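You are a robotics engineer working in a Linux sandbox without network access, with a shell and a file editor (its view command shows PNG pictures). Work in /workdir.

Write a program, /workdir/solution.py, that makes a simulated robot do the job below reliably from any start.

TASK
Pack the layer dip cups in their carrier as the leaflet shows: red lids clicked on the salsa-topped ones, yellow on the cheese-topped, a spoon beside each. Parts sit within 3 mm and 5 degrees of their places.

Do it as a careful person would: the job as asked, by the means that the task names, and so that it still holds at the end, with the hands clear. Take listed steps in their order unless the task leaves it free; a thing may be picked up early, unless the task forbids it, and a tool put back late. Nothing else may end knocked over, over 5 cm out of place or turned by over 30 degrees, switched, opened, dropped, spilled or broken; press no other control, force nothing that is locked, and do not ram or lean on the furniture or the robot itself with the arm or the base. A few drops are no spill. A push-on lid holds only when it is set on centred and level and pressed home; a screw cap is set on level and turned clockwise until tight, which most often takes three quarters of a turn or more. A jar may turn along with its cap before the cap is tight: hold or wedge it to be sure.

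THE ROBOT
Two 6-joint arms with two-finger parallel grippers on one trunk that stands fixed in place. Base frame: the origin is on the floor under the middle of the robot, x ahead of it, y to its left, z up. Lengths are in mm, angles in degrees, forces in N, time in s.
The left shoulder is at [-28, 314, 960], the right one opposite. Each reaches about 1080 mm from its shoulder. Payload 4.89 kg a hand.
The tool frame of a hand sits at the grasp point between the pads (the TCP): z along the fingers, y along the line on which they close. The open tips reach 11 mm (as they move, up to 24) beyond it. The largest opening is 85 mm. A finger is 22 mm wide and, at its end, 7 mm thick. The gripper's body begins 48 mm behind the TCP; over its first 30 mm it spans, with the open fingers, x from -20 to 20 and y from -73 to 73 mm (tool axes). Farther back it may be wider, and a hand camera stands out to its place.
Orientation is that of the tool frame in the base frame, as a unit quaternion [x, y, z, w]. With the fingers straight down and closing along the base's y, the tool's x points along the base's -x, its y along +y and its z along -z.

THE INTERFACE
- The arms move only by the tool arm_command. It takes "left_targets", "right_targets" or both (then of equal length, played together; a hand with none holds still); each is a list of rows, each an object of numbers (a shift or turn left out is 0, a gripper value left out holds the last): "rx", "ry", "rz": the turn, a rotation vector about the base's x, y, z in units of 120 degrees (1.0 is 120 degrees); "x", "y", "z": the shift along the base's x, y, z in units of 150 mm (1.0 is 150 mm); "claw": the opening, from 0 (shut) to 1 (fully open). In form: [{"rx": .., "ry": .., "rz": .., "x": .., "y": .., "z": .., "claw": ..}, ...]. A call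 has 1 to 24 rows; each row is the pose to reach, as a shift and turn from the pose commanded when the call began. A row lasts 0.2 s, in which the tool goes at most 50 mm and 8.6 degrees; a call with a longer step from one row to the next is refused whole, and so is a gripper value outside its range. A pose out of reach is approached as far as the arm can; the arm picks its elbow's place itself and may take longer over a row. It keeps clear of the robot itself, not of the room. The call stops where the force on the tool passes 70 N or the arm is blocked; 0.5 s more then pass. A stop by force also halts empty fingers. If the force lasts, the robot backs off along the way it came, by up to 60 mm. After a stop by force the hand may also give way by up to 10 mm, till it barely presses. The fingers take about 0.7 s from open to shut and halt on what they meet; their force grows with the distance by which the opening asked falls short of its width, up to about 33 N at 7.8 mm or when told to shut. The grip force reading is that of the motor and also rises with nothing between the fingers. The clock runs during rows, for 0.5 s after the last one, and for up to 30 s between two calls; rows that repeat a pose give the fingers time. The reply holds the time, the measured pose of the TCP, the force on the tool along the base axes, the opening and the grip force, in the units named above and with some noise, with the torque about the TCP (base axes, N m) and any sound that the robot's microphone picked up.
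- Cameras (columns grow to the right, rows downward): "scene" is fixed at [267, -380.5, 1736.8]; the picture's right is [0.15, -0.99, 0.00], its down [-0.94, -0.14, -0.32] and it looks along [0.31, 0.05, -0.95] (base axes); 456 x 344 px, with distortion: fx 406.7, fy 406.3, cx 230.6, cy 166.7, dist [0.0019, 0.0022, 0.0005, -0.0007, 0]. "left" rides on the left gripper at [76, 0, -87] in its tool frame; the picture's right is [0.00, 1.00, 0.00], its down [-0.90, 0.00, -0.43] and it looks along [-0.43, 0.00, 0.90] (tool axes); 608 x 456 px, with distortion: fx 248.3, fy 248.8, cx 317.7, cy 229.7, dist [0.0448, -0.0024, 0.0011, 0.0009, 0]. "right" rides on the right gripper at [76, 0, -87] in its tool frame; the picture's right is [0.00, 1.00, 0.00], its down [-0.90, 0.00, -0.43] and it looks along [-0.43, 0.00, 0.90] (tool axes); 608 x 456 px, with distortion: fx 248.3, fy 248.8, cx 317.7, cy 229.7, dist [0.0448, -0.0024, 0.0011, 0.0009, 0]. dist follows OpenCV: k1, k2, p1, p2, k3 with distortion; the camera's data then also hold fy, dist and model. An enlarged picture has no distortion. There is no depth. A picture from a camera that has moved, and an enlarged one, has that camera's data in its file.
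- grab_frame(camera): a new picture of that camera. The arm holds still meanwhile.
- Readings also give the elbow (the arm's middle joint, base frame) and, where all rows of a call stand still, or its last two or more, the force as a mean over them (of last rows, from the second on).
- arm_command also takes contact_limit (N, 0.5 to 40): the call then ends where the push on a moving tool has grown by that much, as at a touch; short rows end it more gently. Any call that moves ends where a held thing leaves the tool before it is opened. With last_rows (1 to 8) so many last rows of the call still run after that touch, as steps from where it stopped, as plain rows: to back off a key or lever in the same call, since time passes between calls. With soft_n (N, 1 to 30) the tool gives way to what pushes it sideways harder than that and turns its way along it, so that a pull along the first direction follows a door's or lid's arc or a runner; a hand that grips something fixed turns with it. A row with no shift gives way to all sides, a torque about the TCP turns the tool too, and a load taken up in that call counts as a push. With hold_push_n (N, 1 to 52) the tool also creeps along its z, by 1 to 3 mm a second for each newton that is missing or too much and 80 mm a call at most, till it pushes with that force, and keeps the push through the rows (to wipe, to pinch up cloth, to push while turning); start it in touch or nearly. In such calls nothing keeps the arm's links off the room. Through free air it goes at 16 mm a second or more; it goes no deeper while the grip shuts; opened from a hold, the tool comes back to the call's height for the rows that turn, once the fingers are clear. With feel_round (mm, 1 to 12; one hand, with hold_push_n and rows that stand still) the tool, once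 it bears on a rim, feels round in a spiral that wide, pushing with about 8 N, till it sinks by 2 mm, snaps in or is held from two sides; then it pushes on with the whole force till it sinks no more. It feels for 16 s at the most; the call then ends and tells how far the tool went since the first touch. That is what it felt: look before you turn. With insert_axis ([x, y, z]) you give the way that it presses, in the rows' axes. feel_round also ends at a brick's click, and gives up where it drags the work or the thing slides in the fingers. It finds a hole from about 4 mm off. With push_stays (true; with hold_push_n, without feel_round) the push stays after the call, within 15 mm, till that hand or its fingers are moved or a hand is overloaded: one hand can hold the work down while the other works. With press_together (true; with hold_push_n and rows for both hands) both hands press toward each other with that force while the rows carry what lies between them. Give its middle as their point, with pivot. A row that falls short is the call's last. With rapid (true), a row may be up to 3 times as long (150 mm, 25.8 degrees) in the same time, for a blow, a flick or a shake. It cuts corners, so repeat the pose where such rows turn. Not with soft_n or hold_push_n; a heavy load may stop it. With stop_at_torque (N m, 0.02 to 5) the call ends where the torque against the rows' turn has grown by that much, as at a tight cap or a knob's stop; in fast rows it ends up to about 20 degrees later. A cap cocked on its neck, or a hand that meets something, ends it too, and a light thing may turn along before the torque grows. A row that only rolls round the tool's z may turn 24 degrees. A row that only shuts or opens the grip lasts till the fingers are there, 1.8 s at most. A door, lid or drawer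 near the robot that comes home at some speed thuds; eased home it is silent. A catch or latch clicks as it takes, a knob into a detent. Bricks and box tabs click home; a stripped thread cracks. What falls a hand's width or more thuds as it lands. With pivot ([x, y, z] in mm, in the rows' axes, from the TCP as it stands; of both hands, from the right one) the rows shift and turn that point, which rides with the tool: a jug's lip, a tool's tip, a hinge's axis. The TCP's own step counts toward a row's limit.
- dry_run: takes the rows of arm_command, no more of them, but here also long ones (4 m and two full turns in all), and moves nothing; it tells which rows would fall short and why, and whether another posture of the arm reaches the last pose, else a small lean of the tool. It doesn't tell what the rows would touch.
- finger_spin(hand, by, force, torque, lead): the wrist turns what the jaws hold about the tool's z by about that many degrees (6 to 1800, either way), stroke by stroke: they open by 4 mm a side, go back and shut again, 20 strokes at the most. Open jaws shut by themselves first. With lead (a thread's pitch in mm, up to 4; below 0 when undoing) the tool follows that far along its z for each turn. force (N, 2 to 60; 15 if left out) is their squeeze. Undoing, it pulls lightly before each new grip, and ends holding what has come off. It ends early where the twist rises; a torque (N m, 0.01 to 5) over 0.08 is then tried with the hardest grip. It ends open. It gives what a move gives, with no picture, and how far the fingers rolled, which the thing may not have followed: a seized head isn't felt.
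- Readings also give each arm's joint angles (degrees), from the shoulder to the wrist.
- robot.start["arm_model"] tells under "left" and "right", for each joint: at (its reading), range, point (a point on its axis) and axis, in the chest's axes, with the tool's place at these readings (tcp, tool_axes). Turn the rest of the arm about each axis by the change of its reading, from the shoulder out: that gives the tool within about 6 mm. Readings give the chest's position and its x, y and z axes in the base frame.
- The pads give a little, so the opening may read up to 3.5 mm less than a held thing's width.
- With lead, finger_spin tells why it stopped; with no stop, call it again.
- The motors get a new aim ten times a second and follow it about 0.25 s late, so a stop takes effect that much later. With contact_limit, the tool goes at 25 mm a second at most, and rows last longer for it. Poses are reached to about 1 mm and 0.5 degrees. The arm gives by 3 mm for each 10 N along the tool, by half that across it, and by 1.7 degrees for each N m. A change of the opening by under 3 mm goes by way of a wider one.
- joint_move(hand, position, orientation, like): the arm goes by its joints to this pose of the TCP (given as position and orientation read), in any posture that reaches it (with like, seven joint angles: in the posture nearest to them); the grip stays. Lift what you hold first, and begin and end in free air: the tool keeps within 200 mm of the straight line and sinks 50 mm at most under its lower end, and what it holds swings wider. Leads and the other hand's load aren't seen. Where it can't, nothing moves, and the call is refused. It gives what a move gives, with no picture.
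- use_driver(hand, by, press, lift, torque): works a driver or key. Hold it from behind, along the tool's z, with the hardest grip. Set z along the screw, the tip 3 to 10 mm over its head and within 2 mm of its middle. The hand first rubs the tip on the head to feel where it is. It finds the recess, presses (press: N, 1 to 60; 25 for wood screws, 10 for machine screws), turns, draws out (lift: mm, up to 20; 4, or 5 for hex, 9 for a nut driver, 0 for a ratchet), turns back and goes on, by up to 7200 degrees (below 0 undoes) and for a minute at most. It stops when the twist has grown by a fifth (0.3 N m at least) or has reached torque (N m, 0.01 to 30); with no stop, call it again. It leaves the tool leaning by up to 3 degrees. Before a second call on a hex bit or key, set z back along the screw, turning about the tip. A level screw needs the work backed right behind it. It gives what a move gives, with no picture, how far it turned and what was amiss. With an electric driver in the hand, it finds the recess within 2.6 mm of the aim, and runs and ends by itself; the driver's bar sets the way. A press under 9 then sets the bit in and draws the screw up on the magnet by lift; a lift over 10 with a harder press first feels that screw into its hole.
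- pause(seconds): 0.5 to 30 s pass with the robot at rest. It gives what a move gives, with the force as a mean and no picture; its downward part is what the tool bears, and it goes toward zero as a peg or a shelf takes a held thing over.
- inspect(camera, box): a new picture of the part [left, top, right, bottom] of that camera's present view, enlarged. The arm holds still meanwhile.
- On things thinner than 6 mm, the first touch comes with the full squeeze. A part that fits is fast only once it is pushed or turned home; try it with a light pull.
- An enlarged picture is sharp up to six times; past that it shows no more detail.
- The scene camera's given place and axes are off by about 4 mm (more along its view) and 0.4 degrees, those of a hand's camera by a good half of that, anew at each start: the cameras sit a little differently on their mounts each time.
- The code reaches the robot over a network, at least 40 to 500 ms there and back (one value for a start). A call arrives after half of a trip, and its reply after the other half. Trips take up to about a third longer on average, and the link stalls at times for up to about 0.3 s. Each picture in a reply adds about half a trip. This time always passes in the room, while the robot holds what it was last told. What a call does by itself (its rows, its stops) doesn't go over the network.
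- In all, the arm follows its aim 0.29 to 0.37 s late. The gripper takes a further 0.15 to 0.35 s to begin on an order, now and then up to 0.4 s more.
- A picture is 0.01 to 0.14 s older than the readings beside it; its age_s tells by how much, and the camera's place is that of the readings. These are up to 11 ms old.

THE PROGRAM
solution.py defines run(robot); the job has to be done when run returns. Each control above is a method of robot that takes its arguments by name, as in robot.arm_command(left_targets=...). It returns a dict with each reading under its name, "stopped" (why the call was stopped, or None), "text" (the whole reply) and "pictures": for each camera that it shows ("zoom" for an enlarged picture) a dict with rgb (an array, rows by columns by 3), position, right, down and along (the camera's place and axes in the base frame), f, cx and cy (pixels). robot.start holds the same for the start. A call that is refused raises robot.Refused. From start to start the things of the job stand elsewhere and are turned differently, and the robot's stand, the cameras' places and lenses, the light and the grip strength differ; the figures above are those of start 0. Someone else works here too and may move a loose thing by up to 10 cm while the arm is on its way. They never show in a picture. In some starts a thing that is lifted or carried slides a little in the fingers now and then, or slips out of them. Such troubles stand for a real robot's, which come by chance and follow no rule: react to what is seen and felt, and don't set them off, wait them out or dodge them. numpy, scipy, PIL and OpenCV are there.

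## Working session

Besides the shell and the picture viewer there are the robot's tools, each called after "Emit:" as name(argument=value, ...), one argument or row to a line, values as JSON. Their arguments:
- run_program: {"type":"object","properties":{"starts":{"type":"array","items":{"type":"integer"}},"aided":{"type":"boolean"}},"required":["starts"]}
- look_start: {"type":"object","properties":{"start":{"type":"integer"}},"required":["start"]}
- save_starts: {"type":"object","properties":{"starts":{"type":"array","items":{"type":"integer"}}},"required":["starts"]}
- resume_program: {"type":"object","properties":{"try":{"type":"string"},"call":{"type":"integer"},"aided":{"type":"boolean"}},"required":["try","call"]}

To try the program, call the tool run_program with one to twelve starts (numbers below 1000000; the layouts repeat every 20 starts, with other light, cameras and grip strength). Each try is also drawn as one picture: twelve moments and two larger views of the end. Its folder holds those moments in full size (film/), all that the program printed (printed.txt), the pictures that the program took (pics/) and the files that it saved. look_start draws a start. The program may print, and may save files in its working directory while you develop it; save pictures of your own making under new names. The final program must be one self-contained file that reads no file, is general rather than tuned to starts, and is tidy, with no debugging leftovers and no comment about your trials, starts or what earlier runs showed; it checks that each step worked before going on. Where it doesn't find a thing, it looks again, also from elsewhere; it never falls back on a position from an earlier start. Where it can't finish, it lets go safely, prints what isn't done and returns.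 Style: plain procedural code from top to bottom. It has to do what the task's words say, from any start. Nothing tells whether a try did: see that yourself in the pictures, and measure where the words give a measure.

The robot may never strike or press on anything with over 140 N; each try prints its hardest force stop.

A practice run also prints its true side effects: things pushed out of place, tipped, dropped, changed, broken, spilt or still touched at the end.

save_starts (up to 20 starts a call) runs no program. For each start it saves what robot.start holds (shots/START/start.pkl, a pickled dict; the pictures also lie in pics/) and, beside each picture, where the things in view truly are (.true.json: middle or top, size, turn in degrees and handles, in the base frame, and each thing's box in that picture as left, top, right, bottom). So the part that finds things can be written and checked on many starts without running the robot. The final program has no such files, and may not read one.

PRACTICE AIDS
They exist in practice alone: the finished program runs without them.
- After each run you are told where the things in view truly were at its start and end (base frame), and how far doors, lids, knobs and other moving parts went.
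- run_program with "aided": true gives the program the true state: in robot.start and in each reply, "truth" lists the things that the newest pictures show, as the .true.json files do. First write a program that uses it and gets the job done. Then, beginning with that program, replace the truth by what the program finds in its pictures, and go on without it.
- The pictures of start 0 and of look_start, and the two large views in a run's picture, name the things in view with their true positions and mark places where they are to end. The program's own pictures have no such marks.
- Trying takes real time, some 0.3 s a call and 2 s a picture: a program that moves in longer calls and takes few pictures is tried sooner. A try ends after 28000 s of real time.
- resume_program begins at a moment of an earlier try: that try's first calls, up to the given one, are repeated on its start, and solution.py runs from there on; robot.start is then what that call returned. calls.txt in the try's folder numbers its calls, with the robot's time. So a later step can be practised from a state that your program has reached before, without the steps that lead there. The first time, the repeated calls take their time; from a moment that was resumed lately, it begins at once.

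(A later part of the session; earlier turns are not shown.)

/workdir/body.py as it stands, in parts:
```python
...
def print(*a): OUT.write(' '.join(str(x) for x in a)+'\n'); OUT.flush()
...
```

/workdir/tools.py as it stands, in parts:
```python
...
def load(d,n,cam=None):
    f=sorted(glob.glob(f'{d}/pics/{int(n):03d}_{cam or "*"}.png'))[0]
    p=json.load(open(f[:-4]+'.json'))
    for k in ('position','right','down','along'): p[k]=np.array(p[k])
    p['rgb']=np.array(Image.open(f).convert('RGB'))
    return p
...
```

Emit:
run_program(
  starts=[1,2,4,7,8,13,16,17,18,19],
  aided=true,
)

```text
start 1: the program ran to its end; ended at 349 s after 265 calls; force stops 0; side effects: none; picture: runs/008_start1/film.png
truly, at the start (base frame, mm): cup carrier middle [755.0, -301.0, 756.0], turned -90.0 degrees; hot dip cup middle [805.0, -99.0, 774.0], turned -99.0 degrees; tasting spoon middle [543.0, -201.0, 793.0], turned -87.0 degrees; hot dip cup middle [486.0, -19.0, 774.0], turned 4.0 degrees; tasting spoon middle [545.0, -239.0, 793.0], turned -87.0 degrees; mild dip cup middle [717.0, -130.0, 774.0], turned -20.0 degrees; tasting spoon middle [548.0, -277.0, 793.0], turned -87.0 degrees; mild dip cup middle [554.0, -93.0, 774.0], turned 5.0 degrees; tasting spoon middle [550.0, -315.0, 793.0], turned -87.0 degrees; red cup lid middle [634.0, -556.0, 747.0], turned 86.0 degrees; red cup lid middle [684.0, -475.0, 747.0], turned -104.0 degrees; yellow cup lid middle [571.0, -404.0, 747.0], turned -8.0 degrees; yellow cup lid middle [854.0, -546.0, 747.0], turned 123.0 degrees; auger middle [715.0, -5.0, 839.0], turned -90.0 degrees; heat knob middle [555.0, 30.0, 749.0], turned -90.0 degrees; auger bearing middle [630.0, 10.0, 757.0], turned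 -90.0 degrees
truly, at the end (base frame, mm): cup carrier middle [755.0, -300.0, 756.0], turned -89.0 degrees; hot dip cup middle [795.0, -259.0, 778.0], turned -144.0 degrees; tasting spoon middle [795.0, -398.0, 793.0], turned -89.0 degrees; hot dip cup middle [715.0, -260.0, 778.0], turned -40.0 degrees; tasting spoon middle [717.0, -399.0, 793.0], turned -89.0 degrees; mild dip cup middle [795.0, -339.0, 778.0], turned -64.0 degrees; tasting spoon middle [793.0, -204.0, 793.0], turned -89.0 degrees; mild dip cup middle [717.0, -341.0, 778.0], turned -40.0 degrees; tasting spoon middle [715.0, -205.0, 793.0], turned -89.0 degrees; red cup lid middle [795.0, -259.0, 811.0], turned 41.0 degrees; red cup lid middle [715.0, -260.0, 811.0], turned -149.0 degrees; yellow cup lid middle [795.0, -339.0, 811.0], turned -54.0 degrees; yellow cup lid middle [717.0, -341.0, 811.0], turned 78.0 degrees; spoon rest middle [547.0, -261.0, 752.0], turned -87.0 degrees; dip pack leaflet middle [961.0, -244.0, 873.0], turned -92.0 degrees; auger middle [715.0, -5.0, 839.0], turned -90.0 degrees

start 2: the program ran to its end; ended at 438 s after 269 calls; force stops 0; side effects: none; picture: runs/008_start2/film.png
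truly, at the start (base frame, mm): cup carrier middle [766.0, -367.0, 756.0], turned -88.0 degrees; hot dip cup middle [806.0, -131.0, 774.0], turned -110.0 degrees; tasting spoon middle [610.0, -244.0, 793.0], turned -94.0 degrees; hot dip cup middle [524.0, -172.0, 774.0], turned 24.0 degrees; tasting spoon middle [607.0, -281.0, 793.0], turned -94.0 degrees; mild dip cup middle [713.0, -168.0, 774.0], turned 6.0 degrees; tasting spoon middle [604.0, -319.0, 793.0], turned -94.0 degrees; mild dip cup middle [613.0, -149.0, 774.0], turned -101.0 degrees; tasting spoon middle [601.0, -357.0, 793.0], turned -94.0 degrees; red cup lid middle [718.0, -559.0, 747.0], turned 36.0 degrees; red cup lid middle [546.0, -435.0, 747.0], turned 133.0 degrees; yellow cup lid middle [592.0, -544.0, 747.0], turned -178.0 degrees; yellow cup lid middle [853.0, -573.0, 747.0], turned -135.0 degrees; auger middle [715.0, -55.0, 839.0], turned -90.0 degrees; heat knob middle [555.0, -20.0, 749.0], turned -90.0 degrees; thumb nut middle [565.0, 48.0, 751.0], turned -90.0 degrees
truly, at the end (base frame, mm): cup carrier middle [764.0, -366.0, 756.0], turned -89.0 degrees; hot dip cup middle [803.0, -325.0, 778.0], turned -155.0 degrees; tasting spoon middle [875.0, -466.0, 742.0], turned 63.0 degrees; hot dip cup middle [724.0, -327.0, 778.0], turned -22.0 degrees; tasting spoon middle [727.0, -465.0, 793.0], turned -89.0 degrees; mild dip cup middle [804.0, -406.0, 778.0], turned -40.0 degrees; tasting spoon middle [802.0, -270.0, 793.0], turned -89.0 degrees; mild dip cup middle [725.0, -407.0, 778.0], turned -147.0 degrees; tasting spoon middle [724.0, -271.0, 793.0], turned -89.0 degrees; red cup lid middle [803.0, -325.0, 811.0], turned -9.0 degrees; red cup lid middle [724.0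, -327.0, 811.0], turned 87.0 degrees; yellow cup lid middle [804.0, -406.0, 811.0], turned 136.0 degrees; yellow cup lid middle [725.0, -407.0, 811.0], turned 180.0 degrees; spoon rest middle [633.0, -337.0, 752.0], turned -109.0 degrees; dip pack leaflet middle [1000.0, -280.0, 873.0], turned -92.0 degrees; auger middle [715.0, -55.0, 839.0], turned -90.0 degrees

start 4: the program ran to its end; ended at 328 s after 256 calls; force stops 0; side effects: none; picture: runs/008_start4/film.png
truly, at the start (base frame, mm): cup carrier middle [645.0, -288.0, 756.0], turned -100.0 degrees; hot dip cup middle [711.0, -103.0, 774.0], turned -78.0 degrees; tasting spoon middle [417.0, -201.0, 793.0], turned -87.0 degrees; hot dip cup middle [436.0, -127.0, 774.0], turned -73.0 degrees; tasting spoon middle [419.0, -239.0, 793.0], turned -87.0 degrees; mild dip cup middle [635.0, -86.0, 774.0], turned 0.0 degrees; tasting spoon middle [421.0, -277.0, 793.0], turned -87.0 degrees; mild dip cup middle [519.0, -96.0, 774.0], turned 75.0 degrees; tasting spoon middle [424.0, -315.0, 793.0], turned -87.0 degrees; red cup lid middle [633.0, -466.0, 747.0], turned -87.0 degrees; red cup lid middle [527.0, -535.0, 747.0], turned 22.0 degrees; yellow cup lid middle [475.0, -439.0, 747.0], turned 120.0 degrees; yellow cup lid middle [658.0, -560.0, 747.0], turned -63.0 degrees; auger middle [615.0, -5.0, 839.0], turned -90.0 degrees; auger bearing middle [530.0, 10.0, 757.0], turned -90.0 degrees; auger rest middle [615.0, -5.0, 754.0], turned -90.0 degrees
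truly, at the end (base frame, mm): cup carrier middle [645.0, -288.0, 756.0], turned -100.0 degrees; hot dip cup middle [691.0, -256.0, 778.0], turned -124.0 degrees; tasting spoon middle [667.0, -391.0, 793.0], turned -100.0 degrees; hot dip cup middle [613.0, -242.0, 778.0], turned -118.0 degrees; tasting spoon middle [590.0, -378.0, 793.0], turned -100.0 degrees; mild dip cup middle [678.0, -333.0, 778.0], turned -44.0 degrees; tasting spoon middle [701.0, -200.0, 793.0], turned -100.0 degrees; mild dip cup middle [600.0, -321.0, 778.0], turned 30.0 degrees; tasting spoon middle [624.0, -187.0, 793.0], turned -100.0 degrees; red cup lid middle [691.0, -256.0, 811.0], turned -132.0 degrees; red cup lid middle [613.0, -242.0, 811.0], turned -23.0 degrees; yellow cup lid middle [678.0, -333.0, 811.0], turned 75.0 degrees; yellow cup lid middle [600.0, -321.0, 811.0], turned -107.0 degrees; spoon rest middle [421.0, -261.0, 752.0], turned -87.0 degrees; auger middle [615.0, -5.0, 839.0], turned -90.0 degrees; dip pack leaflet middle [910.0, -328.0, 873.0], turned -100.0 degrees

start 7: the program ran to its end; ended at 343 s after 261 calls; force stops 0; side effects: none; picture: runs/008_start7/film.png
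truly, at the start (base frame, mm): cup carrier middle [568.0, -343.0, 756.0], turned -90.0 degrees; hot dip cup middle [643.0, -124.0, 774.0], turned -86.0 degrees; tasting spoon middle [429.0, -280.0, 793.0], turned -81.0 degrees; hot dip cup middle [388.0, -166.0, 774.0], turned -23.0 degrees; tasting spoon middle [434.0, -317.0, 793.0], turned -81.0 degrees; mild dip cup middle [564.0, -170.0, 774.0], turned -9.0 degrees; tasting spoon middle [440.0, -355.0, 793.0], turned -81.0 degrees; mild dip cup middle [474.0, -144.0, 774.0], turned 82.0 degrees; tasting spoon middle [446.0, -392.0, 793.0], turned -81.0 degrees; red cup lid middle [553.0, -602.0, 747.0], turned 126.0 degrees; red cup lid middle [422.0, -498.0, 747.0], turned -3.0 degrees; yellow cup lid middle [391.0, -611.0, 747.0], turned -28.0 degrees; yellow cup lid middle [776.0, -500.0, 747.0], turned -15.0 degrees; auger middle [565.0, -55.0, 839.0], turned -90.0 degrees; fountain tower middle [660.0, -10.0, 824.0], turned -90.0 degrees; fountain crown middle [535.0, 30.0, 753.0], turned -90.0 degrees
truly, at the end (base frame, mm): cup carrier middle [567.0, -338.0, 756.0], turned -90.0 degrees; hot dip cup middle [645.0, -130.0, 774.0], turned -84.0 degrees; tasting spoon middle [607.0, -437.0, 793.0], turned -90.0 degrees; hot dip cup middle [529.0, -298.0, 778.0], turned -68.0 degrees; tasting spoon middle [528.0, -434.0, 793.0], turned -90.0 degrees; mild dip cup middle [601.0, -388.0, 792.0], turned -52.0 degrees; tasting spoon middle [608.0, -240.0, 793.0], turned -90.0 degrees; mild dip cup middle [529.0, -378.0, 778.0], turned 36.0 degrees; tasting spoon middle [529.0, -242.0, 793.0], turned -91.0 degrees; red cup lid middle [529.0, -298.0, 811.0], turned 81.0 degrees; red cup lid middle [528.0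, -298.0, 825.0], turned -48.0 degrees; yellow cup lid middle [684.0, -338.0, 747.0], turned -16.0 degrees; yellow cup lid middle [529.0, -378.0, 811.0], turned -60.0 degrees; spoon rest middle [438.0, -338.0, 752.0], turned -81.0 degrees; auger middle [565.0, -55.0, 839.0], turned -90.0 degrees; dip pack leaflet middle [822.0, -221.0, 873.0], turned -84.0 degrees

start 8: the program ran to its end; ended at 376 s after 261 calls; force stops 0; side effects: none; picture: runs/008_start8/film.png
truly, at the start (base frame, mm): cup carrier middle [615.0, -305.0, 756.0], turned 2.0 degrees; hot dip cup middle [705.0, -134.0, 774.0], turned -108.0 degrees; tasting spoon middle [423.0, -283.0, 793.0], turned -73.0 degrees; hot dip cup middle [450.0, -150.0, 774.0], turned 83.0 degrees; tasting spoon middle [434.0, -320.0, 793.0], turned -73.0 degrees; mild dip cup middle [627.0, -151.0, 774.0], turned 11.0 degrees; tasting spoon middle [445.0, -356.0, 793.0], turned -73.0 degrees; mild dip cup middle [537.0, -167.0, 774.0], turned 73.0 degrees; tasting spoon middle [457.0, -392.0, 793.0], turned -73.0 degrees; red cup lid middle [533.0, -550.0, 747.0], turned -84.0 degrees; red cup lid middle [649.0, -461.0, 747.0], turned 117.0 degrees; yellow cup lid middle [522.0, -466.0, 747.0], turned -180.0 degrees; yellow cup lid middle [646.0, -577.0, 747.0], turned 109.0 degrees; auger middle [615.0, -55.0, 839.0], turned -90.0 degrees; auger bearing middle [530.0, -40.0, 757.0], turned -90.0 degrees; fountain tower middle [710.0, -10.0, 824.0], turned -90.0 degrees
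truly, at the end (base frame, mm): cup carrier middle [614.0, -303.0, 756.0], turned 2.0 degrees; hot dip cup middle [573.0, -265.0, 778.0], turned -153.0 degrees; tasting spoon middle [711.0, -260.0, 793.0], turned 2.0 degrees; hot dip cup middle [575.0, -344.0, 778.0], turned 37.0 degrees; tasting spoon middle [710.0, -340.0, 793.0], turned 2.0 degrees; mild dip cup middle [653.0, -262.0, 778.0], turned -34.0 degrees; tasting spoon middle [517.0, -268.0, 793.0], turned 2.0 degrees; mild dip cup middle [655.0, -341.0, 778.0], turned 28.0 degrees; tasting spoon middle [519.0, -346.0, 793.0], turned 1.0 degrees; red cup lid middle [573.0, -265.0, 811.0], turned -129.0 degrees; red cup lid middle [575.0, -344.0, 811.0], turned 72.0 degrees; yellow cup lid middle [653.0, -262.0, 811.0], turned 135.0 degrees; yellow cup lid middle [655.0, -341.0, 811.0], turned 63.0 degrees; spoon rest middle [441.0, -344.0, 752.0], turned -73.0 degrees; auger middle [615.0, -55.0, 839.0], turned -90.0 degrees; dip pack leaflet middle [870.0, -310.0, 873.0], turned -84.0 degrees

start 13: the program ran to its end; ended at 376 s after 264 calls; force stops 0; side effects: none; picture: runs/008_start13/film.png
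truly, at the start (base frame, mm): cup carrier middle [601.0, -225.0, 756.0], turned -91.0 degrees; hot dip cup middle [699.0, -62.0, 774.0], turned -99.0 degrees; tasting spoon middle [402.0, -140.0, 793.0], turned -109.0 degrees; hot dip cup middle [375.0, -6.0, 774.0], turned 113.0 degrees; tasting spoon middle [390.0, -176.0, 793.0], turned -109.0 degrees; mild dip cup middle [586.0, -49.0, 774.0], turned -13.0 degrees; tasting spoon middle [378.0, -212.0, 793.0], turned -109.0 degrees; mild dip cup middle [484.0, -25.0, 774.0], turned 66.0 degrees; tasting spoon middle [365.0, -248.0, 793.0], turned -109.0 degrees; red cup lid middle [570.0, -410.0, 747.0], turned -154.0 degrees; red cup lid middle [423.0, -347.0, 747.0], turned -87.0 degrees; yellow cup lid middle [464.0, -507.0, 747.0], turned 91.0 degrees; yellow cup lid middle [675.0, -442.0, 747.0], turned -65.0 degrees; auger middle [565.0, 45.0, 839.0], turned -90.0 degrees; fountain tower middle [660.0, 90.0, 824.0], turned -90.0 degrees; auger rest middle [565.0, 45.0, 754.0], turned -90.0 degrees
truly, at the end (base frame, mm): cup carrier middle [602.0, -225.0, 756.0], turned -91.0 degrees; hot dip cup middle [643.0, -185.0, 778.0], turned -144.0 degrees; tasting spoon middle [638.0, -321.0, 793.0], turned -91.0 degrees; hot dip cup middle [564.0, -183.0, 778.0], turned 69.0 degrees; tasting spoon middle [561.0, -322.0, 793.0], turned -91.0 degrees; mild dip cup middle [641.0, -266.0, 778.0], turned -58.0 degrees; tasting spoon middle [643.0, -130.0, 793.0], turned -91.0 degrees; mild dip cup middle [473.0, -27.0, 774.0], turned 65.0 degrees; tasting spoon middle [565.0, -128.0, 793.0], turned -91.0 degrees; red cup lid middle [643.0, -185.0, 811.0], turned 161.0 degrees; red cup lid middle [564.0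, -183.0, 811.0], turned -132.0 degrees; yellow cup lid middle [641.0, -266.0, 811.0], turned 46.0 degrees; yellow cup lid middle [642.0, -265.0, 825.0], turned -110.0 degrees; spoon rest middle [381.0, -202.0, 752.0], turned -109.0 degrees; auger middle [565.0, 45.0, 839.0], turned -90.0 degrees; dip pack leaflet middle [843.0, -177.0, 873.0], turned -89.0 degrees

start 16: the program ran to its end; ended at 460 s after 260 calls; force stops 0; side effects: none; picture: runs/008_start16/film.png
truly, at the start (base frame, mm): cup carrier middle [735.0, -242.0, 756.0], turned -93.0 degrees; hot dip cup middle [820.0, -46.0, 774.0], turned -54.0 degrees; tasting spoon middle [519.0, -182.0, 793.0], turned -91.0 degrees; hot dip cup middle [545.0, -32.0, 774.0], turned -143.0 degrees; tasting spoon middle [519.0, -220.0, 793.0], turned -91.0 degrees; mild dip cup middle [594.0, -160.0, 774.0], turned 115.0 degrees; tasting spoon middle [518.0, -258.0, 793.0], turned -91.0 degrees; mild dip cup middle [722.0, -67.0, 774.0], turned 173.0 degrees; tasting spoon middle [517.0, -296.0, 793.0], turned -91.0 degrees; red cup lid middle [721.0, -490.0, 747.0], turned 122.0 degrees; red cup lid middle [617.0, -457.0, 747.0], turned -98.0 degrees; yellow cup lid middle [511.0, -412.0, 747.0], turned 35.0 degrees; yellow cup lid middle [824.0, -499.0, 747.0], turned -27.0 degrees; auger middle [715.0, 45.0, 839.0], turned -90.0 degrees; auger bearing middle [630.0, 60.0, 757.0], turned -90.0 degrees; heat knob middle [555.0, 80.0, 749.0], turned -90.0 degrees
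truly, at the end (base frame, mm): cup carrier middle [736.0, -242.0, 756.0], turned -93.0 degrees; hot dip cup middle [778.0, -203.0, 778.0], turned -99.0 degrees; tasting spoon middle [771.0, -342.0, 793.0], turned -93.0 degrees; hot dip cup middle [700.0, -200.0, 778.0], turned 172.0 degrees; tasting spoon middle [692.0, -338.0, 793.0], turned -93.0 degrees; mild dip cup middle [773.0, -284.0, 778.0], turned 70.0 degrees; tasting spoon middle [780.0, -148.0, 793.0], turned -93.0 degrees; mild dip cup middle [696.0, -280.0, 778.0], turned 128.0 degrees; tasting spoon middle [702.0, -145.0, 793.0], turned -93.0 degrees; red cup lid middle [778.0, -203.0, 811.0], turned 77.0 degrees; red cup lid middle [700.0, -200.0, 811.0], turned -143.0 degrees; yellow cup lid middle [773.0, -284.0, 811.0], turned -10.0 degrees; yellow cup lid middle [696.0, -280.0, 811.0], turned -72.0 degrees; spoon rest middle [518.0, -244.0, 752.0], turned -91.0 degrees; auger middle [715.0, 45.0, 839.0], turned -90.0 degrees; dip pack leaflet middle [1002.0, -294.0, 873.0], turned -88.0 degrees

start 17: the program ran to its end; ended at 335 s after 264 calls; force stops 0; side effects: none; picture: runs/008_start17/film.png
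truly, at the start (base frame, mm): cup carrier middle [738.0, -247.0, 756.0], turned -89.0 degrees; hot dip cup middle [797.0, -79.0, 774.0], turned -92.0 degrees; tasting spoon middle [527.0, -198.0, 793.0], turned -70.0 degrees; hot dip cup middle [541.0, -27.0, 774.0], turned -21.0 degrees; tasting spoon middle [540.0, -233.0, 793.0], turned -70.0 degrees; mild dip cup middle [718.0, -68.0, 774.0], turned 4.0 degrees; tasting spoon middle [553.0, -269.0, 793.0], turned -70.0 degrees; mild dip cup middle [529.0, -124.0, 774.0], turned 177.0 degrees; tasting spoon middle [566.0, -305.0, 793.0], turned -70.0 degrees; red cup lid middle [732.0, -418.0, 747.0], turned 17.0 degrees; red cup lid middle [541.0, -407.0, 747.0], turned -154.0 degrees; yellow cup lid middle [584.0, -508.0, 747.0], turned 26.0 degrees; yellow cup lid middle [875.0, -458.0, 747.0], turned -69.0 degrees; auger middle [715.0, 45.0, 839.0], turned -90.0 degrees; heat knob middle [555.0, 80.0, 749.0], turned -90.0 degrees; auger bearing middle [630.0, 60.0, 757.0], turned -90.0 degrees
truly, at the end (base frame, mm): cup carrier middle [738.0, -247.0, 756.0], turned -89.0 degrees; hot dip cup middle [778.0, -206.0, 778.0], turned -138.0 degrees; tasting spoon middle [779.0, -344.0, 793.0], turned -89.0 degrees; hot dip cup middle [698.0, -208.0, 778.0], turned -66.0 degrees; tasting spoon middle [701.0, -346.0, 793.0], turned -89.0 degrees; mild dip cup middle [777.0, -286.0, 778.0], turned -38.0 degrees; tasting spoon middle [776.0, -150.0, 793.0], turned -89.0 degrees; mild dip cup middle [701.0, -287.0, 778.0], turned 128.0 degrees; tasting spoon middle [697.0, -152.0, 793.0], turned -89.0 degrees; red cup lid middle [778.0, -206.0, 811.0], turned -28.0 degrees; red cup lid middle [698.0, -208.0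, 811.0], turned 161.0 degrees; yellow cup lid middle [777.0, -286.0, 811.0], turned -18.0 degrees; yellow cup lid middle [701.0, -287.0, 811.0], turned -114.0 degrees; spoon rest middle [548.0, -258.0, 752.0], turned -70.0 degrees; auger middle [715.0, 45.0, 839.0], turned -90.0 degrees; dip pack leaflet middle [976.0, -173.0, 873.0], turned -96.0 degrees

start 18: the program ran to its end; ended at 365 s after 267 calls; force stops 0; side effects: none; picture: runs/008_start18/film.png
truly, at the start (base frame, mm): cup carrier middle [698.0, -250.0, 756.0], turned -93.0 degrees; hot dip cup middle [697.0, -75.0, 774.0], turned -123.0 degrees; tasting spoon middle [557.0, -203.0, 793.0], turned -94.0 degrees; hot dip cup middle [432.0, -10.0, 774.0], turned 59.0 degrees; tasting spoon middle [555.0, -240.0, 793.0], turned -94.0 degrees; mild dip cup middle [608.0, -56.0, 774.0], turned 170.0 degrees; tasting spoon middle [552.0, -278.0, 793.0], turned -94.0 degrees; mild dip cup middle [487.0, -102.0, 774.0], turned -16.0 degrees; tasting spoon middle [550.0, -316.0, 793.0], turned -94.0 degrees; red cup lid middle [657.0, -512.0, 747.0], turned 120.0 degrees; red cup lid middle [552.0, -504.0, 747.0], turned -19.0 degrees; yellow cup lid middle [488.0, -395.0, 747.0], turned 166.0 degrees; yellow cup lid middle [638.0, -426.0, 747.0], turned -92.0 degrees; auger middle [665.0, 45.0, 839.0], turned -90.0 degrees; fountain tower middle [760.0, 90.0, 824.0], turned -90.0 degrees; auger bearing middle [580.0, 60.0, 757.0], turned -90.0 degrees
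truly, at the end (base frame, mm): cup carrier middle [699.0, -250.0, 756.0], turned -93.0 degrees; hot dip cup middle [740.0, -213.0, 778.0], turned -168.0 degrees; tasting spoon middle [733.0, -350.0, 793.0], turned -93.0 degrees; hot dip cup middle [661.0, -208.0, 778.0], turned 14.0 degrees; tasting spoon middle [655.0, -346.0, 793.0], turned -93.0 degrees; mild dip cup middle [736.0, -292.0, 778.0], turned 126.0 degrees; tasting spoon middle [743.0, -156.0, 793.0], turned -93.0 degrees; mild dip cup middle [658.0, -288.0, 778.0], turned -61.0 degrees; tasting spoon middle [665.0, -152.0, 793.0], turned -93.0 degrees; red cup lid middle [740.0, -213.0, 811.0], turned 76.0 degrees; red cup lid middle [661.0, -208.0, 811.0], turned -64.0 degrees; yellow cup lid middle [736.0, -292.0, 811.0], turned 123.0 degrees; yellow cup lid middle [658.0, -288.0, 811.0], turned -137.0 degrees; spoon rest middle [552.0, -270.0, 752.0], turned -93.0 degrees; dip pack leaflet middle [934.0, -274.0, 873.0], turned -92.0 degrees; auger middle [665.0, 45.0, 839.0], turned -90.0 degrees

start 19: the program ran to its end; ended at 317 s after 255 calls; force stops 0; side effects: none; picture: runs/008_start19/film.png
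truly, at the start (base frame, mm): cup carrier middle [462.0, -249.0, 756.0], turned -104.0 degrees; hot dip cup middle [574.0, -50.0, 774.0], turned -87.0 degrees; tasting spoon middle [281.0, -143.0, 793.0], turned -101.0 degrees; hot dip cup middle [280.0, -9.0, 774.0], turned -32.0 degrees; tasting spoon middle [274.0, -181.0, 793.0], turned -101.0 degrees; mild dip cup middle [470.0, -53.0, 774.0], turned 41.0 degrees; tasting spoon middle [266.0, -218.0, 793.0], turned -101.0 degrees; mild dip cup middle [369.0, -35.0, 774.0], turned 68.0 degrees; tasting spoon middle [259.0, -255.0, 793.0], turned -101.0 degrees; red cup lid middle [466.0, -427.0, 747.0], turned 87.0 degrees; red cup lid middle [354.0, -449.0, 747.0], turned -111.0 degrees; yellow cup lid middle [229.0, -364.0, 747.0], turned 10.0 degrees; yellow cup lid middle [490.0, -505.0, 747.0], turned 174.0 degrees; auger middle [465.0, 45.0, 839.0], turned -90.0 degrees; fountain tower middle [560.0, 90.0, 824.0], turned -90.0 degrees; auger rest middle [465.0, 45.0, 754.0], turned -90.0 degrees
truly, at the end (base frame, mm): cup carrier middle [462.0, -249.0, 756.0], turned -104.0 degrees; hot dip cup middle [509.0, -220.0, 778.0], turned -132.0 degrees; tasting spoon middle [281.0, -143.0, 793.0], turned -101.0 degrees; hot dip cup middle [434.0, -201.0, 778.0], turned -77.0 degrees; tasting spoon middle [274.0, -181.0, 793.0], turned -101.0 degrees; mild dip cup middle [490.0, -297.0, 778.0], turned -4.0 degrees; tasting spoon middle [266.0, -218.0, 793.0], turned -101.0 degrees; mild dip cup middle [415.0, -279.0, 778.0], turned 23.0 degrees; tasting spoon middle [259.0, -255.0, 793.0], turned -101.0 degrees; red cup lid middle [509.0, -220.0, 811.0], turned 42.0 degrees; red cup lid middle [434.0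, -201.0, 811.0], turned -157.0 degrees; yellow cup lid middle [229.0, -364.0, 747.0], turned 10.0 degrees; yellow cup lid middle [490.0, -505.0, 747.0], turned 174.0 degrees; fountain base middle [453.0, 295.0, 789.0], turned -90.0 degrees; spoon rest middle [270.0, -197.0, 752.0], turned -101.0 degrees; auger middle [465.0, 45.0, 839.0], turned -90.0 degrees
```

```bash
cd /workdir; for s in 1 2 4 7 8 13 16 17 18 19; do echo == $s; grep -hE "MOVED|STOP|touched|NOTE|not seen" runs/008_start$s/out.txt | grep -v "heard: snap" | cut -c1-230 | head -8; grep -c "heard: snap" runs/008_start$s/out.txt; done; grep SHORT runs/008_start19/out.txt | head -5
```

```text
== 1
  MOVED tasting spoon [ 545. -239.  793.] [ 546. -242.  793.]
  MOVED tasting spoon [ 548. -277.  793.] [ 548. -282.  793.]
4
== 2
  MOVED tasting spoon [ 610. -244.  793.] [ 653. -296.  793.]
  MOVED tasting spoon [ 607. -281.  793.] [ 639. -326.  793.]
  MOVED tasting spoon [ 604. -319.  793.] [ 625. -359.  793.]
  MOVED tasting spoon [ 601. -357.  793.] [ 614. -391.  793.]
4
== 4
4
== 7
  STOP  33.9 [ 643.  -123.7  900.9] stopped in row 4 (right hand): the held thing left the tool; the commanded pose is now the measured one
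  MOVED tasting spoon [ 446. -392.  793.] [ 447. -395.  793.]
2
== 8
  MOVED tasting spoon [ 457. -392.  793.] [ 458. -398.  793.]
4
== 13
  STOP  118.2 [485.  -24.8 901.2] stopped in row 4 (right hand): the held thing left the tool; the commanded pose is now the measured one
  MOVED tasting spoon [ 378. -212.  793.] [ 376. -217.  793.]
  MOVED tasting spoon [ 365. -248.  793.] [ 363. -256.  793.]
3
== 16
  MOVED tasting spoon [ 517. -296.  793.] [ 517. -300.  793.]
4
== 17
  MOVED tasting spoon [ 540. -233.  793.] [ 541. -236.  793.]
  MOVED tasting spoon [ 553. -269.  793.] [ 554. -273.  793.]
  MOVED tasting spoon [ 566. -305.  793.] [ 568. -310.  793.]
4
== 18
  MOVED tasting spoon [ 557. -203.  793.] [ 555. -206.  793.]
  MOVED tasting spoon [ 555. -240.  793.] [ 553. -247.  793.]
  MOVED tasting spoon [ 552. -278.  793.] [ 551. -287.  793.]
  MOVED tasting spoon [ 550. -316.  793.] [ 549. -328.  793.]
4
== 19
2
  SHORT  [ 229. -364.  930.] [ 249.9 -345.3  929.6]
  SHORT  [ 229. -364.  822.] [ 251.3 -345.2  863.1]
  SHORT  [ 229. -364.  762.] [ 251.2 -345.4  862.7]
  SHORT  [ 229. -364.  900.] [ 250.3 -345.5  999.7]
  SHORT  [ 490.2 -297.2  900. ] [ 512.9 -277.4 1000.2]
```

```bash
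cd /workdir; cat > slides.py <<'E'
import re,glob,numpy as np
for f in sorted(glob.glob('runs/007*/printed.txt')+glob.glob('runs/008*/out.txt')):
    if 'start19' in f: continue
    prev=None
    for l in open(f):
        m=re.match(r'\s+(\w+ gripped|lifted|over|hover) ([\d.]+) gap ([\d.]+) rel \[(.*)\] yaw (\S+) tilt (\d+)',l)
        if not m: continue
        rel=np.array(m[4].split(),float); t=int(m[6])
        if 'gripped' in m[1]: kind=m[1]
        elif (abs(rel[2]-prev[0][2])>1.6 or np.linalg.norm(rel[:2]-prev[0][:2])>2.2 or abs(t-prev[1])>1) and float(m[3])>1: print(f.split('/')[1],kind,m[1],m[2],m[3],prev,rel,t)
        prev=(rel,t)
E
python3 slides.py; grep -E "cup down|lid down|lid \[|placed \[" runs/008_start7/out.txt | head -20;  grep -A12 "653. -296" runs/008_start2/out.txt | cut -c1-200
```

```text
007_start15 cup gripped over 34.7 50.0 (array([ 0.2,  0.5, -0.8]), 0) [-1.   0.7  2.7] 3
007_start15 lid gripped over 148.9 58.0 (array([-0.4,  1.7,  0.3]), 0) [1.7 1.  0.2] 0
008_start7 cup gripped lifted 80.0 51.0 (array([-0.4,  0.1,  0.4]), 0) [ -0.6   4.4 -15.2] 9
008_start7 cup gripped over 82.5 51.0 (array([ -0.6,   4.4, -15.2]), 9) [  3.2   5.6 -15.5] 5
008_start8 spoon gripped over 272.5 3.6 (array([1.9, 1. , 2.1]), 1) [-0.4  1.8  2.1] 1
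  cup down [-0.5 -0.8 28.5]
  cup down [ 0.1 -0.3 37.5]
  cup down [-0.2 -0.5 78.6]
  cup down [-0.6  0.3 44. ]
  lid [ 553. -602.  747.] wall 93.0 tilt 20
  lid down [0.9 0.9 1.5] [-0.5, -0.1, 0.9]
  placed [1. 1. 0.] 0
  lid [ 422. -498.  747.] wall 197.0 tilt 0
  lid down [ 0.6  0.6 13. ] [0.6, -0.7, 1.4]
  placed [ 0. -1.  0.] 0
  lid [ 391. -611.  747.] wall 84.0 tilt 15
  lid down [5.4 3.3 3.7] [8.6, 7.0, 24.2]
  placed [ 7.  5. 10.] 43
  lid [ 776. -500.  747.] wall 195.0 tilt 0
  lid down [ 0.1 -0.7  2.3] [0.3, -0.2, 0.9]
  placed [ 1. -1.  0.] 0
  placed [ 0.  1. 21.] 0.0 2
  placed [ 0.  1. 21.] -1.0 1
  placed [ 1.  2. 21.] 0.0 2
  placed [ 0.  1. 21.] -1.0 1
  MOVED tasting spoon [ 610. -244.  793.] [ 653. -296.  793.]
   spoon gripped 293.6 gap 3.6 rel [-0.1  0.   1.2] yaw -111.0 tilt 3
   lifted 296.0 gap 3.6 rel [-0.3  0.7  1.6] yaw -111.0 tilt 3
   over 299.3 gap 3.6 rel [0.3 0.3 0.8] yaw -88.0 tilt 3
   hover 301.8 gap 3.6 rel [-0.7  0.4  1.2] yaw -88.0 tilt 3
  feel [ 0.7  0.2 89.6] ['time: 323.5', 'the right tool went since the first touch: [0.6, 0.6, -0.9]']
   felt 323.5 gap 3.6 rel [-2.1  0.4  1.4] yaw -89.0 tilt 7
  SHORT  [ 809.1 -462.4  900. ] [ 808.5 -463.8  896.1]
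  placed [ 66.6  -3.4 -30. ] 151.0 90
  MOVED tasting spoon [ 607. -281.  793.] [ 639. -326.  793.]
   spoon gripped 343.1 gap 3.5 rel [ 1.3 -0.5  2.2] yaw -111.0 tilt 1
   lifted 345.5 gap 3.5 rel [2.  0.2 2.1] yaw -111.0 tilt 1
   over 348.4 gap 3.5 rel [1.4 0.3 2.2] yaw -89.0 tilt 1
```

```bash
cd /workdir; cat > lm.py <<'E'
import pickle,sys,numpy as np,cv2,glob
from PIL import Image
def logs(run): return pickle.load(open(glob.glob(f'runs/{run}/log.pkl')[0],'rb'))
def sheet(ims,cols,scale=1,name='m.png',labels=None):
    w,h=int(608*scale),int(456*scale)
    W=np.zeros((h*((len(ims)+cols-1)//cols),w*cols,3),np.uint8)
    for i,im in enumerate(ims):
        im=np.ascontiguousarray(im[::-1,::-1]); f=min(w/im.shape[1],h/im.shape[0])
        im=cv2.resize(im,(int(im.shape[1]*f),int(im.shape[0]*f)),interpolation=cv2.INTER_AREA)
        if labels: cv2.putText(im,str(labels[i]),(4,14),0,.45,(0,255,255),1)
        W[(i//cols)*h:(i//cols)*h+im.shape[0],(i%cols)*w:(i%cols)*w+im.shape[1]]=im
    Image.fromarray(W).save(name)
E
python3 -c "
from lm import *
L=logs('008_start7'); e=[x for x in L if x['tag'] in('cup grip','cup lifted','cup over','cup placed')]
M=logs('007_start15'); e=e[8:12]+[x for x in M if x['tag'] in('cup grip','cup lifted','cup over','cup placed')][:4]+[x for x in M if x['tag'] in('lid','lid grip','lid lifted','lid over','lid hover')][5:9]
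sheet([x['pic']['rgb'] for x in e],4,.7,labels=[x['tag'] for x in e])
"; sed -n 11,16p runs/008_start7/out.txt; sed -n 1,6p runs/007_start15/printed.txt
```

```text
  cup down [ 0.1 -0.3 37.5]
   placed 68.5 gap 64.3 rel [-1.6 -1.8  2.8] yaw -68.0 tilt 0
   cup gripped 78.4 gap 50.6 rel [-0.4  0.1  0.4] yaw -9.0 tilt 0
   lifted 80.0 gap 51.0 rel [ -0.6   4.4 -15.2] yaw -10.0 tilt 9
   over 82.5 gap 51.0 rel [  3.2   5.6 -15.5] yaw -55.0 tilt 5
  SHORT  [ 607. -383.  842.] [ 605.4 -383.9  849.8]
   cup gripped 31.1 gap 50.4 rel [ 0.1  0.4 -0.8] yaw -121.0 tilt 0
   lifted 32.7 gap 50.4 rel [ 0.2  0.5 -0.8] yaw -121.0 tilt 0
   over 34.7 gap 50.0 rel [-1.   0.7  2.7] yaw -165.0 tilt 3
  cup down [-0.1 -0.5 34.6]
   placed 43.2 gap 63.9 rel [-2.1  2.9 -0.9] yaw -163.0 tilt 0
   cup gripped 53.1 gap 49.7 rel [0.  0.3 0.3] yaw 151.0 tilt 0
```

View /workdir/m.png

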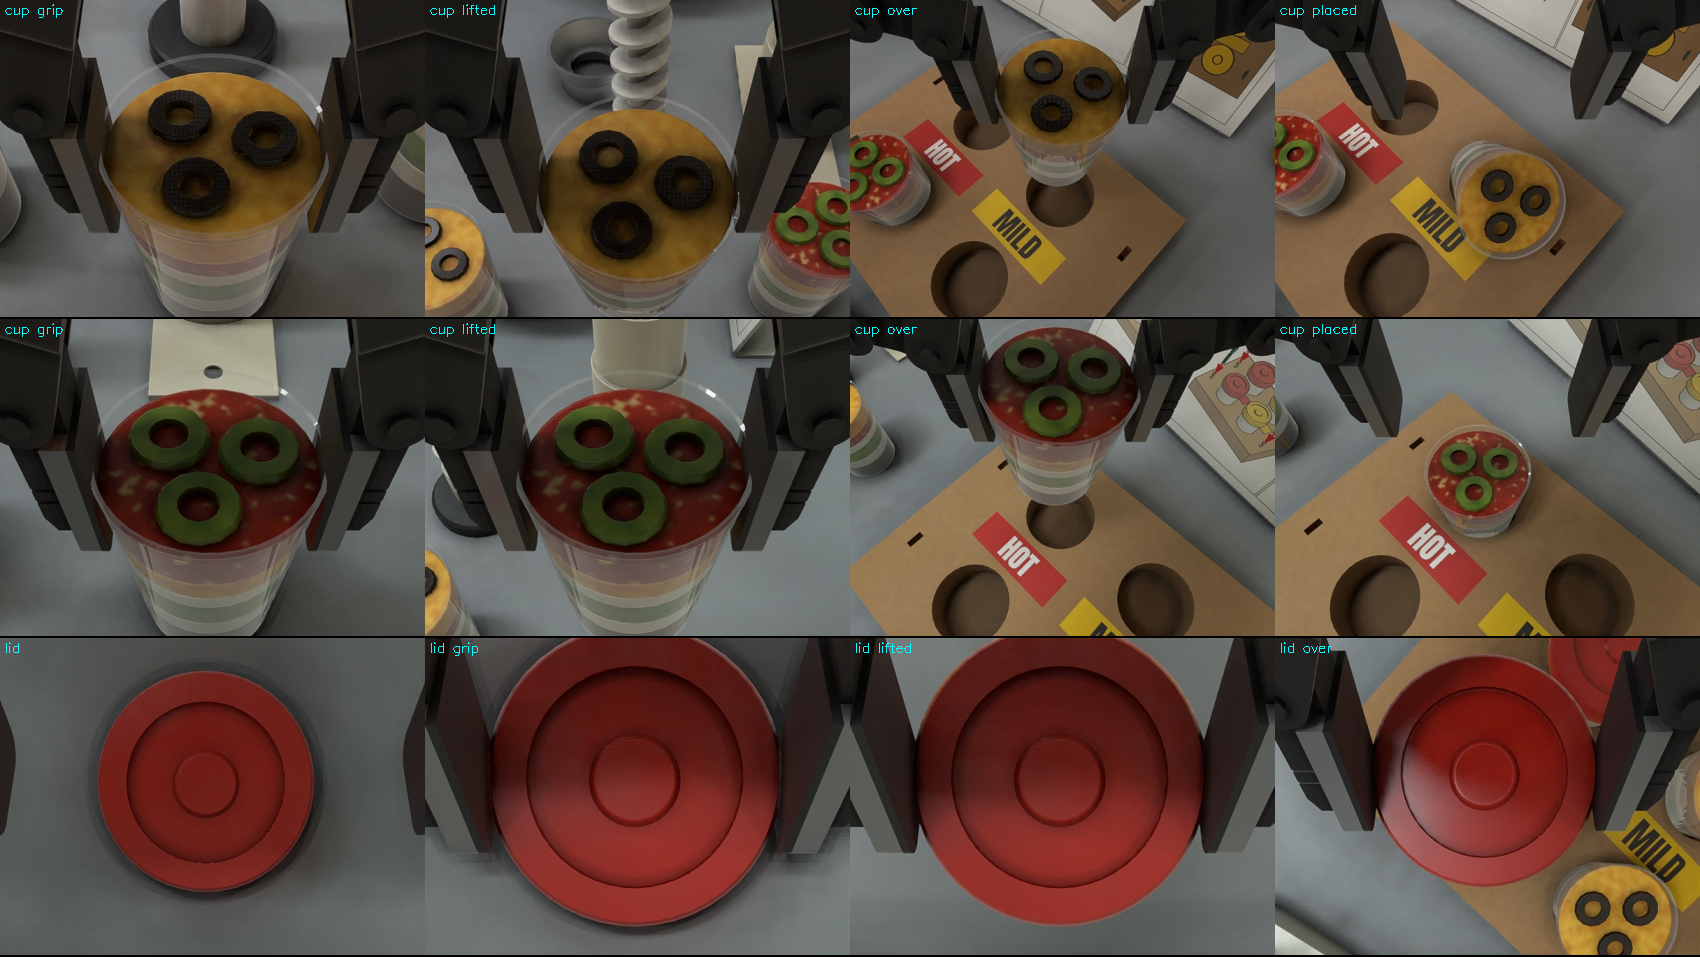

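```bash
cd /workdir; python3 -c "
from lm import *
import glob
e=[];lab=[]
for r in ['007_start0','007_start9','008_start1','008_start2','008_start4','008_start8','008_start13','008_start17','008_start18','008_start19']:
    L=logs(r); e+=[x for x in L if x['tag'] in('survey','cal2w')][:1 if len(e)>3 else 2]; 
sheet([x['pic']['rgb'] for x in e],4,.75)
L=logs('008_start1')
from scipy.spatial.transform import Rotation as Rot
np.set_printoptions(precision=4,suppress=True)
for x in L[:9]:
    p=x['pic']; R=Rot.from_quat(x['read']['right_orientation']).as_matrix(); t=np.array(x['read']['right_position'])
    print(x['tag'],R.T@(p['position']-t),R.T@p['right'],R.T@p['along'],p['f'],p['cx'],p['cy'],p.get('fy'),p['rgb'].shape)
"
```

```text
survey [ 75.887   -0.4377 -87.2788] [-0.0017  1.     -0.0018] [-0.4282  0.0009  0.9037] 248.3 317.7 229.7 248.8 (456, 608, 3)
cal0w [ 75.7942  -0.2533 -86.8915] [-0.0022  1.     -0.0005] [-0.4293 -0.0005  0.9032] 248.3 317.7 229.7 248.8 (456, 608, 3)
cal0 [ 76.0399  -0.2521 -87.0317] [-0.0023  1.     -0.0003] [-0.4305 -0.0007  0.9026] 674.3 304.8 140.0 None (454, 608, 3)
cal1w [ 76.0681  -0.2731 -87.0068] [-0.0008  1.     -0.0014] [-0.4295  0.0009  0.9031] 248.3 317.7 229.7 248.8 (456, 608, 3)
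cal1 [ 76.0216  -0.2739 -86.694 ] [-0.0009  1.     -0.0014] [-0.4299  0.0009  0.9029] 533.9 304.8 159.8 None (454, 608, 3)
cal2w [ 75.9574   0.2935 -87.3506] [-0.0022  1.     -0.0016] [-0.4303  0.0004  0.9026] 248.3 317.7 229.7 248.8 (456, 608, 3)
cal2 [ 75.8794   0.3191 -87.4657] [-0.0023  1.0001 -0.0013] [-0.4302  0.0002  0.9027] 613.3 306.1 149.2 None (454, 608, 3)
cal3w [ 75.4698  -0.2916 -87.2245] [-0.0014  1.     -0.0003] [-0.4292 -0.0003  0.9032] 248.3 317.7 229.7 248.8 (456, 608, 3)
cal3 [ 75.3842  -0.2219 -87.4432] [-0.0014  1.     -0.0007] [-0.4291  0.0001  0.9032] 613.3 306.1 149.2 None (454, 608, 3)
```

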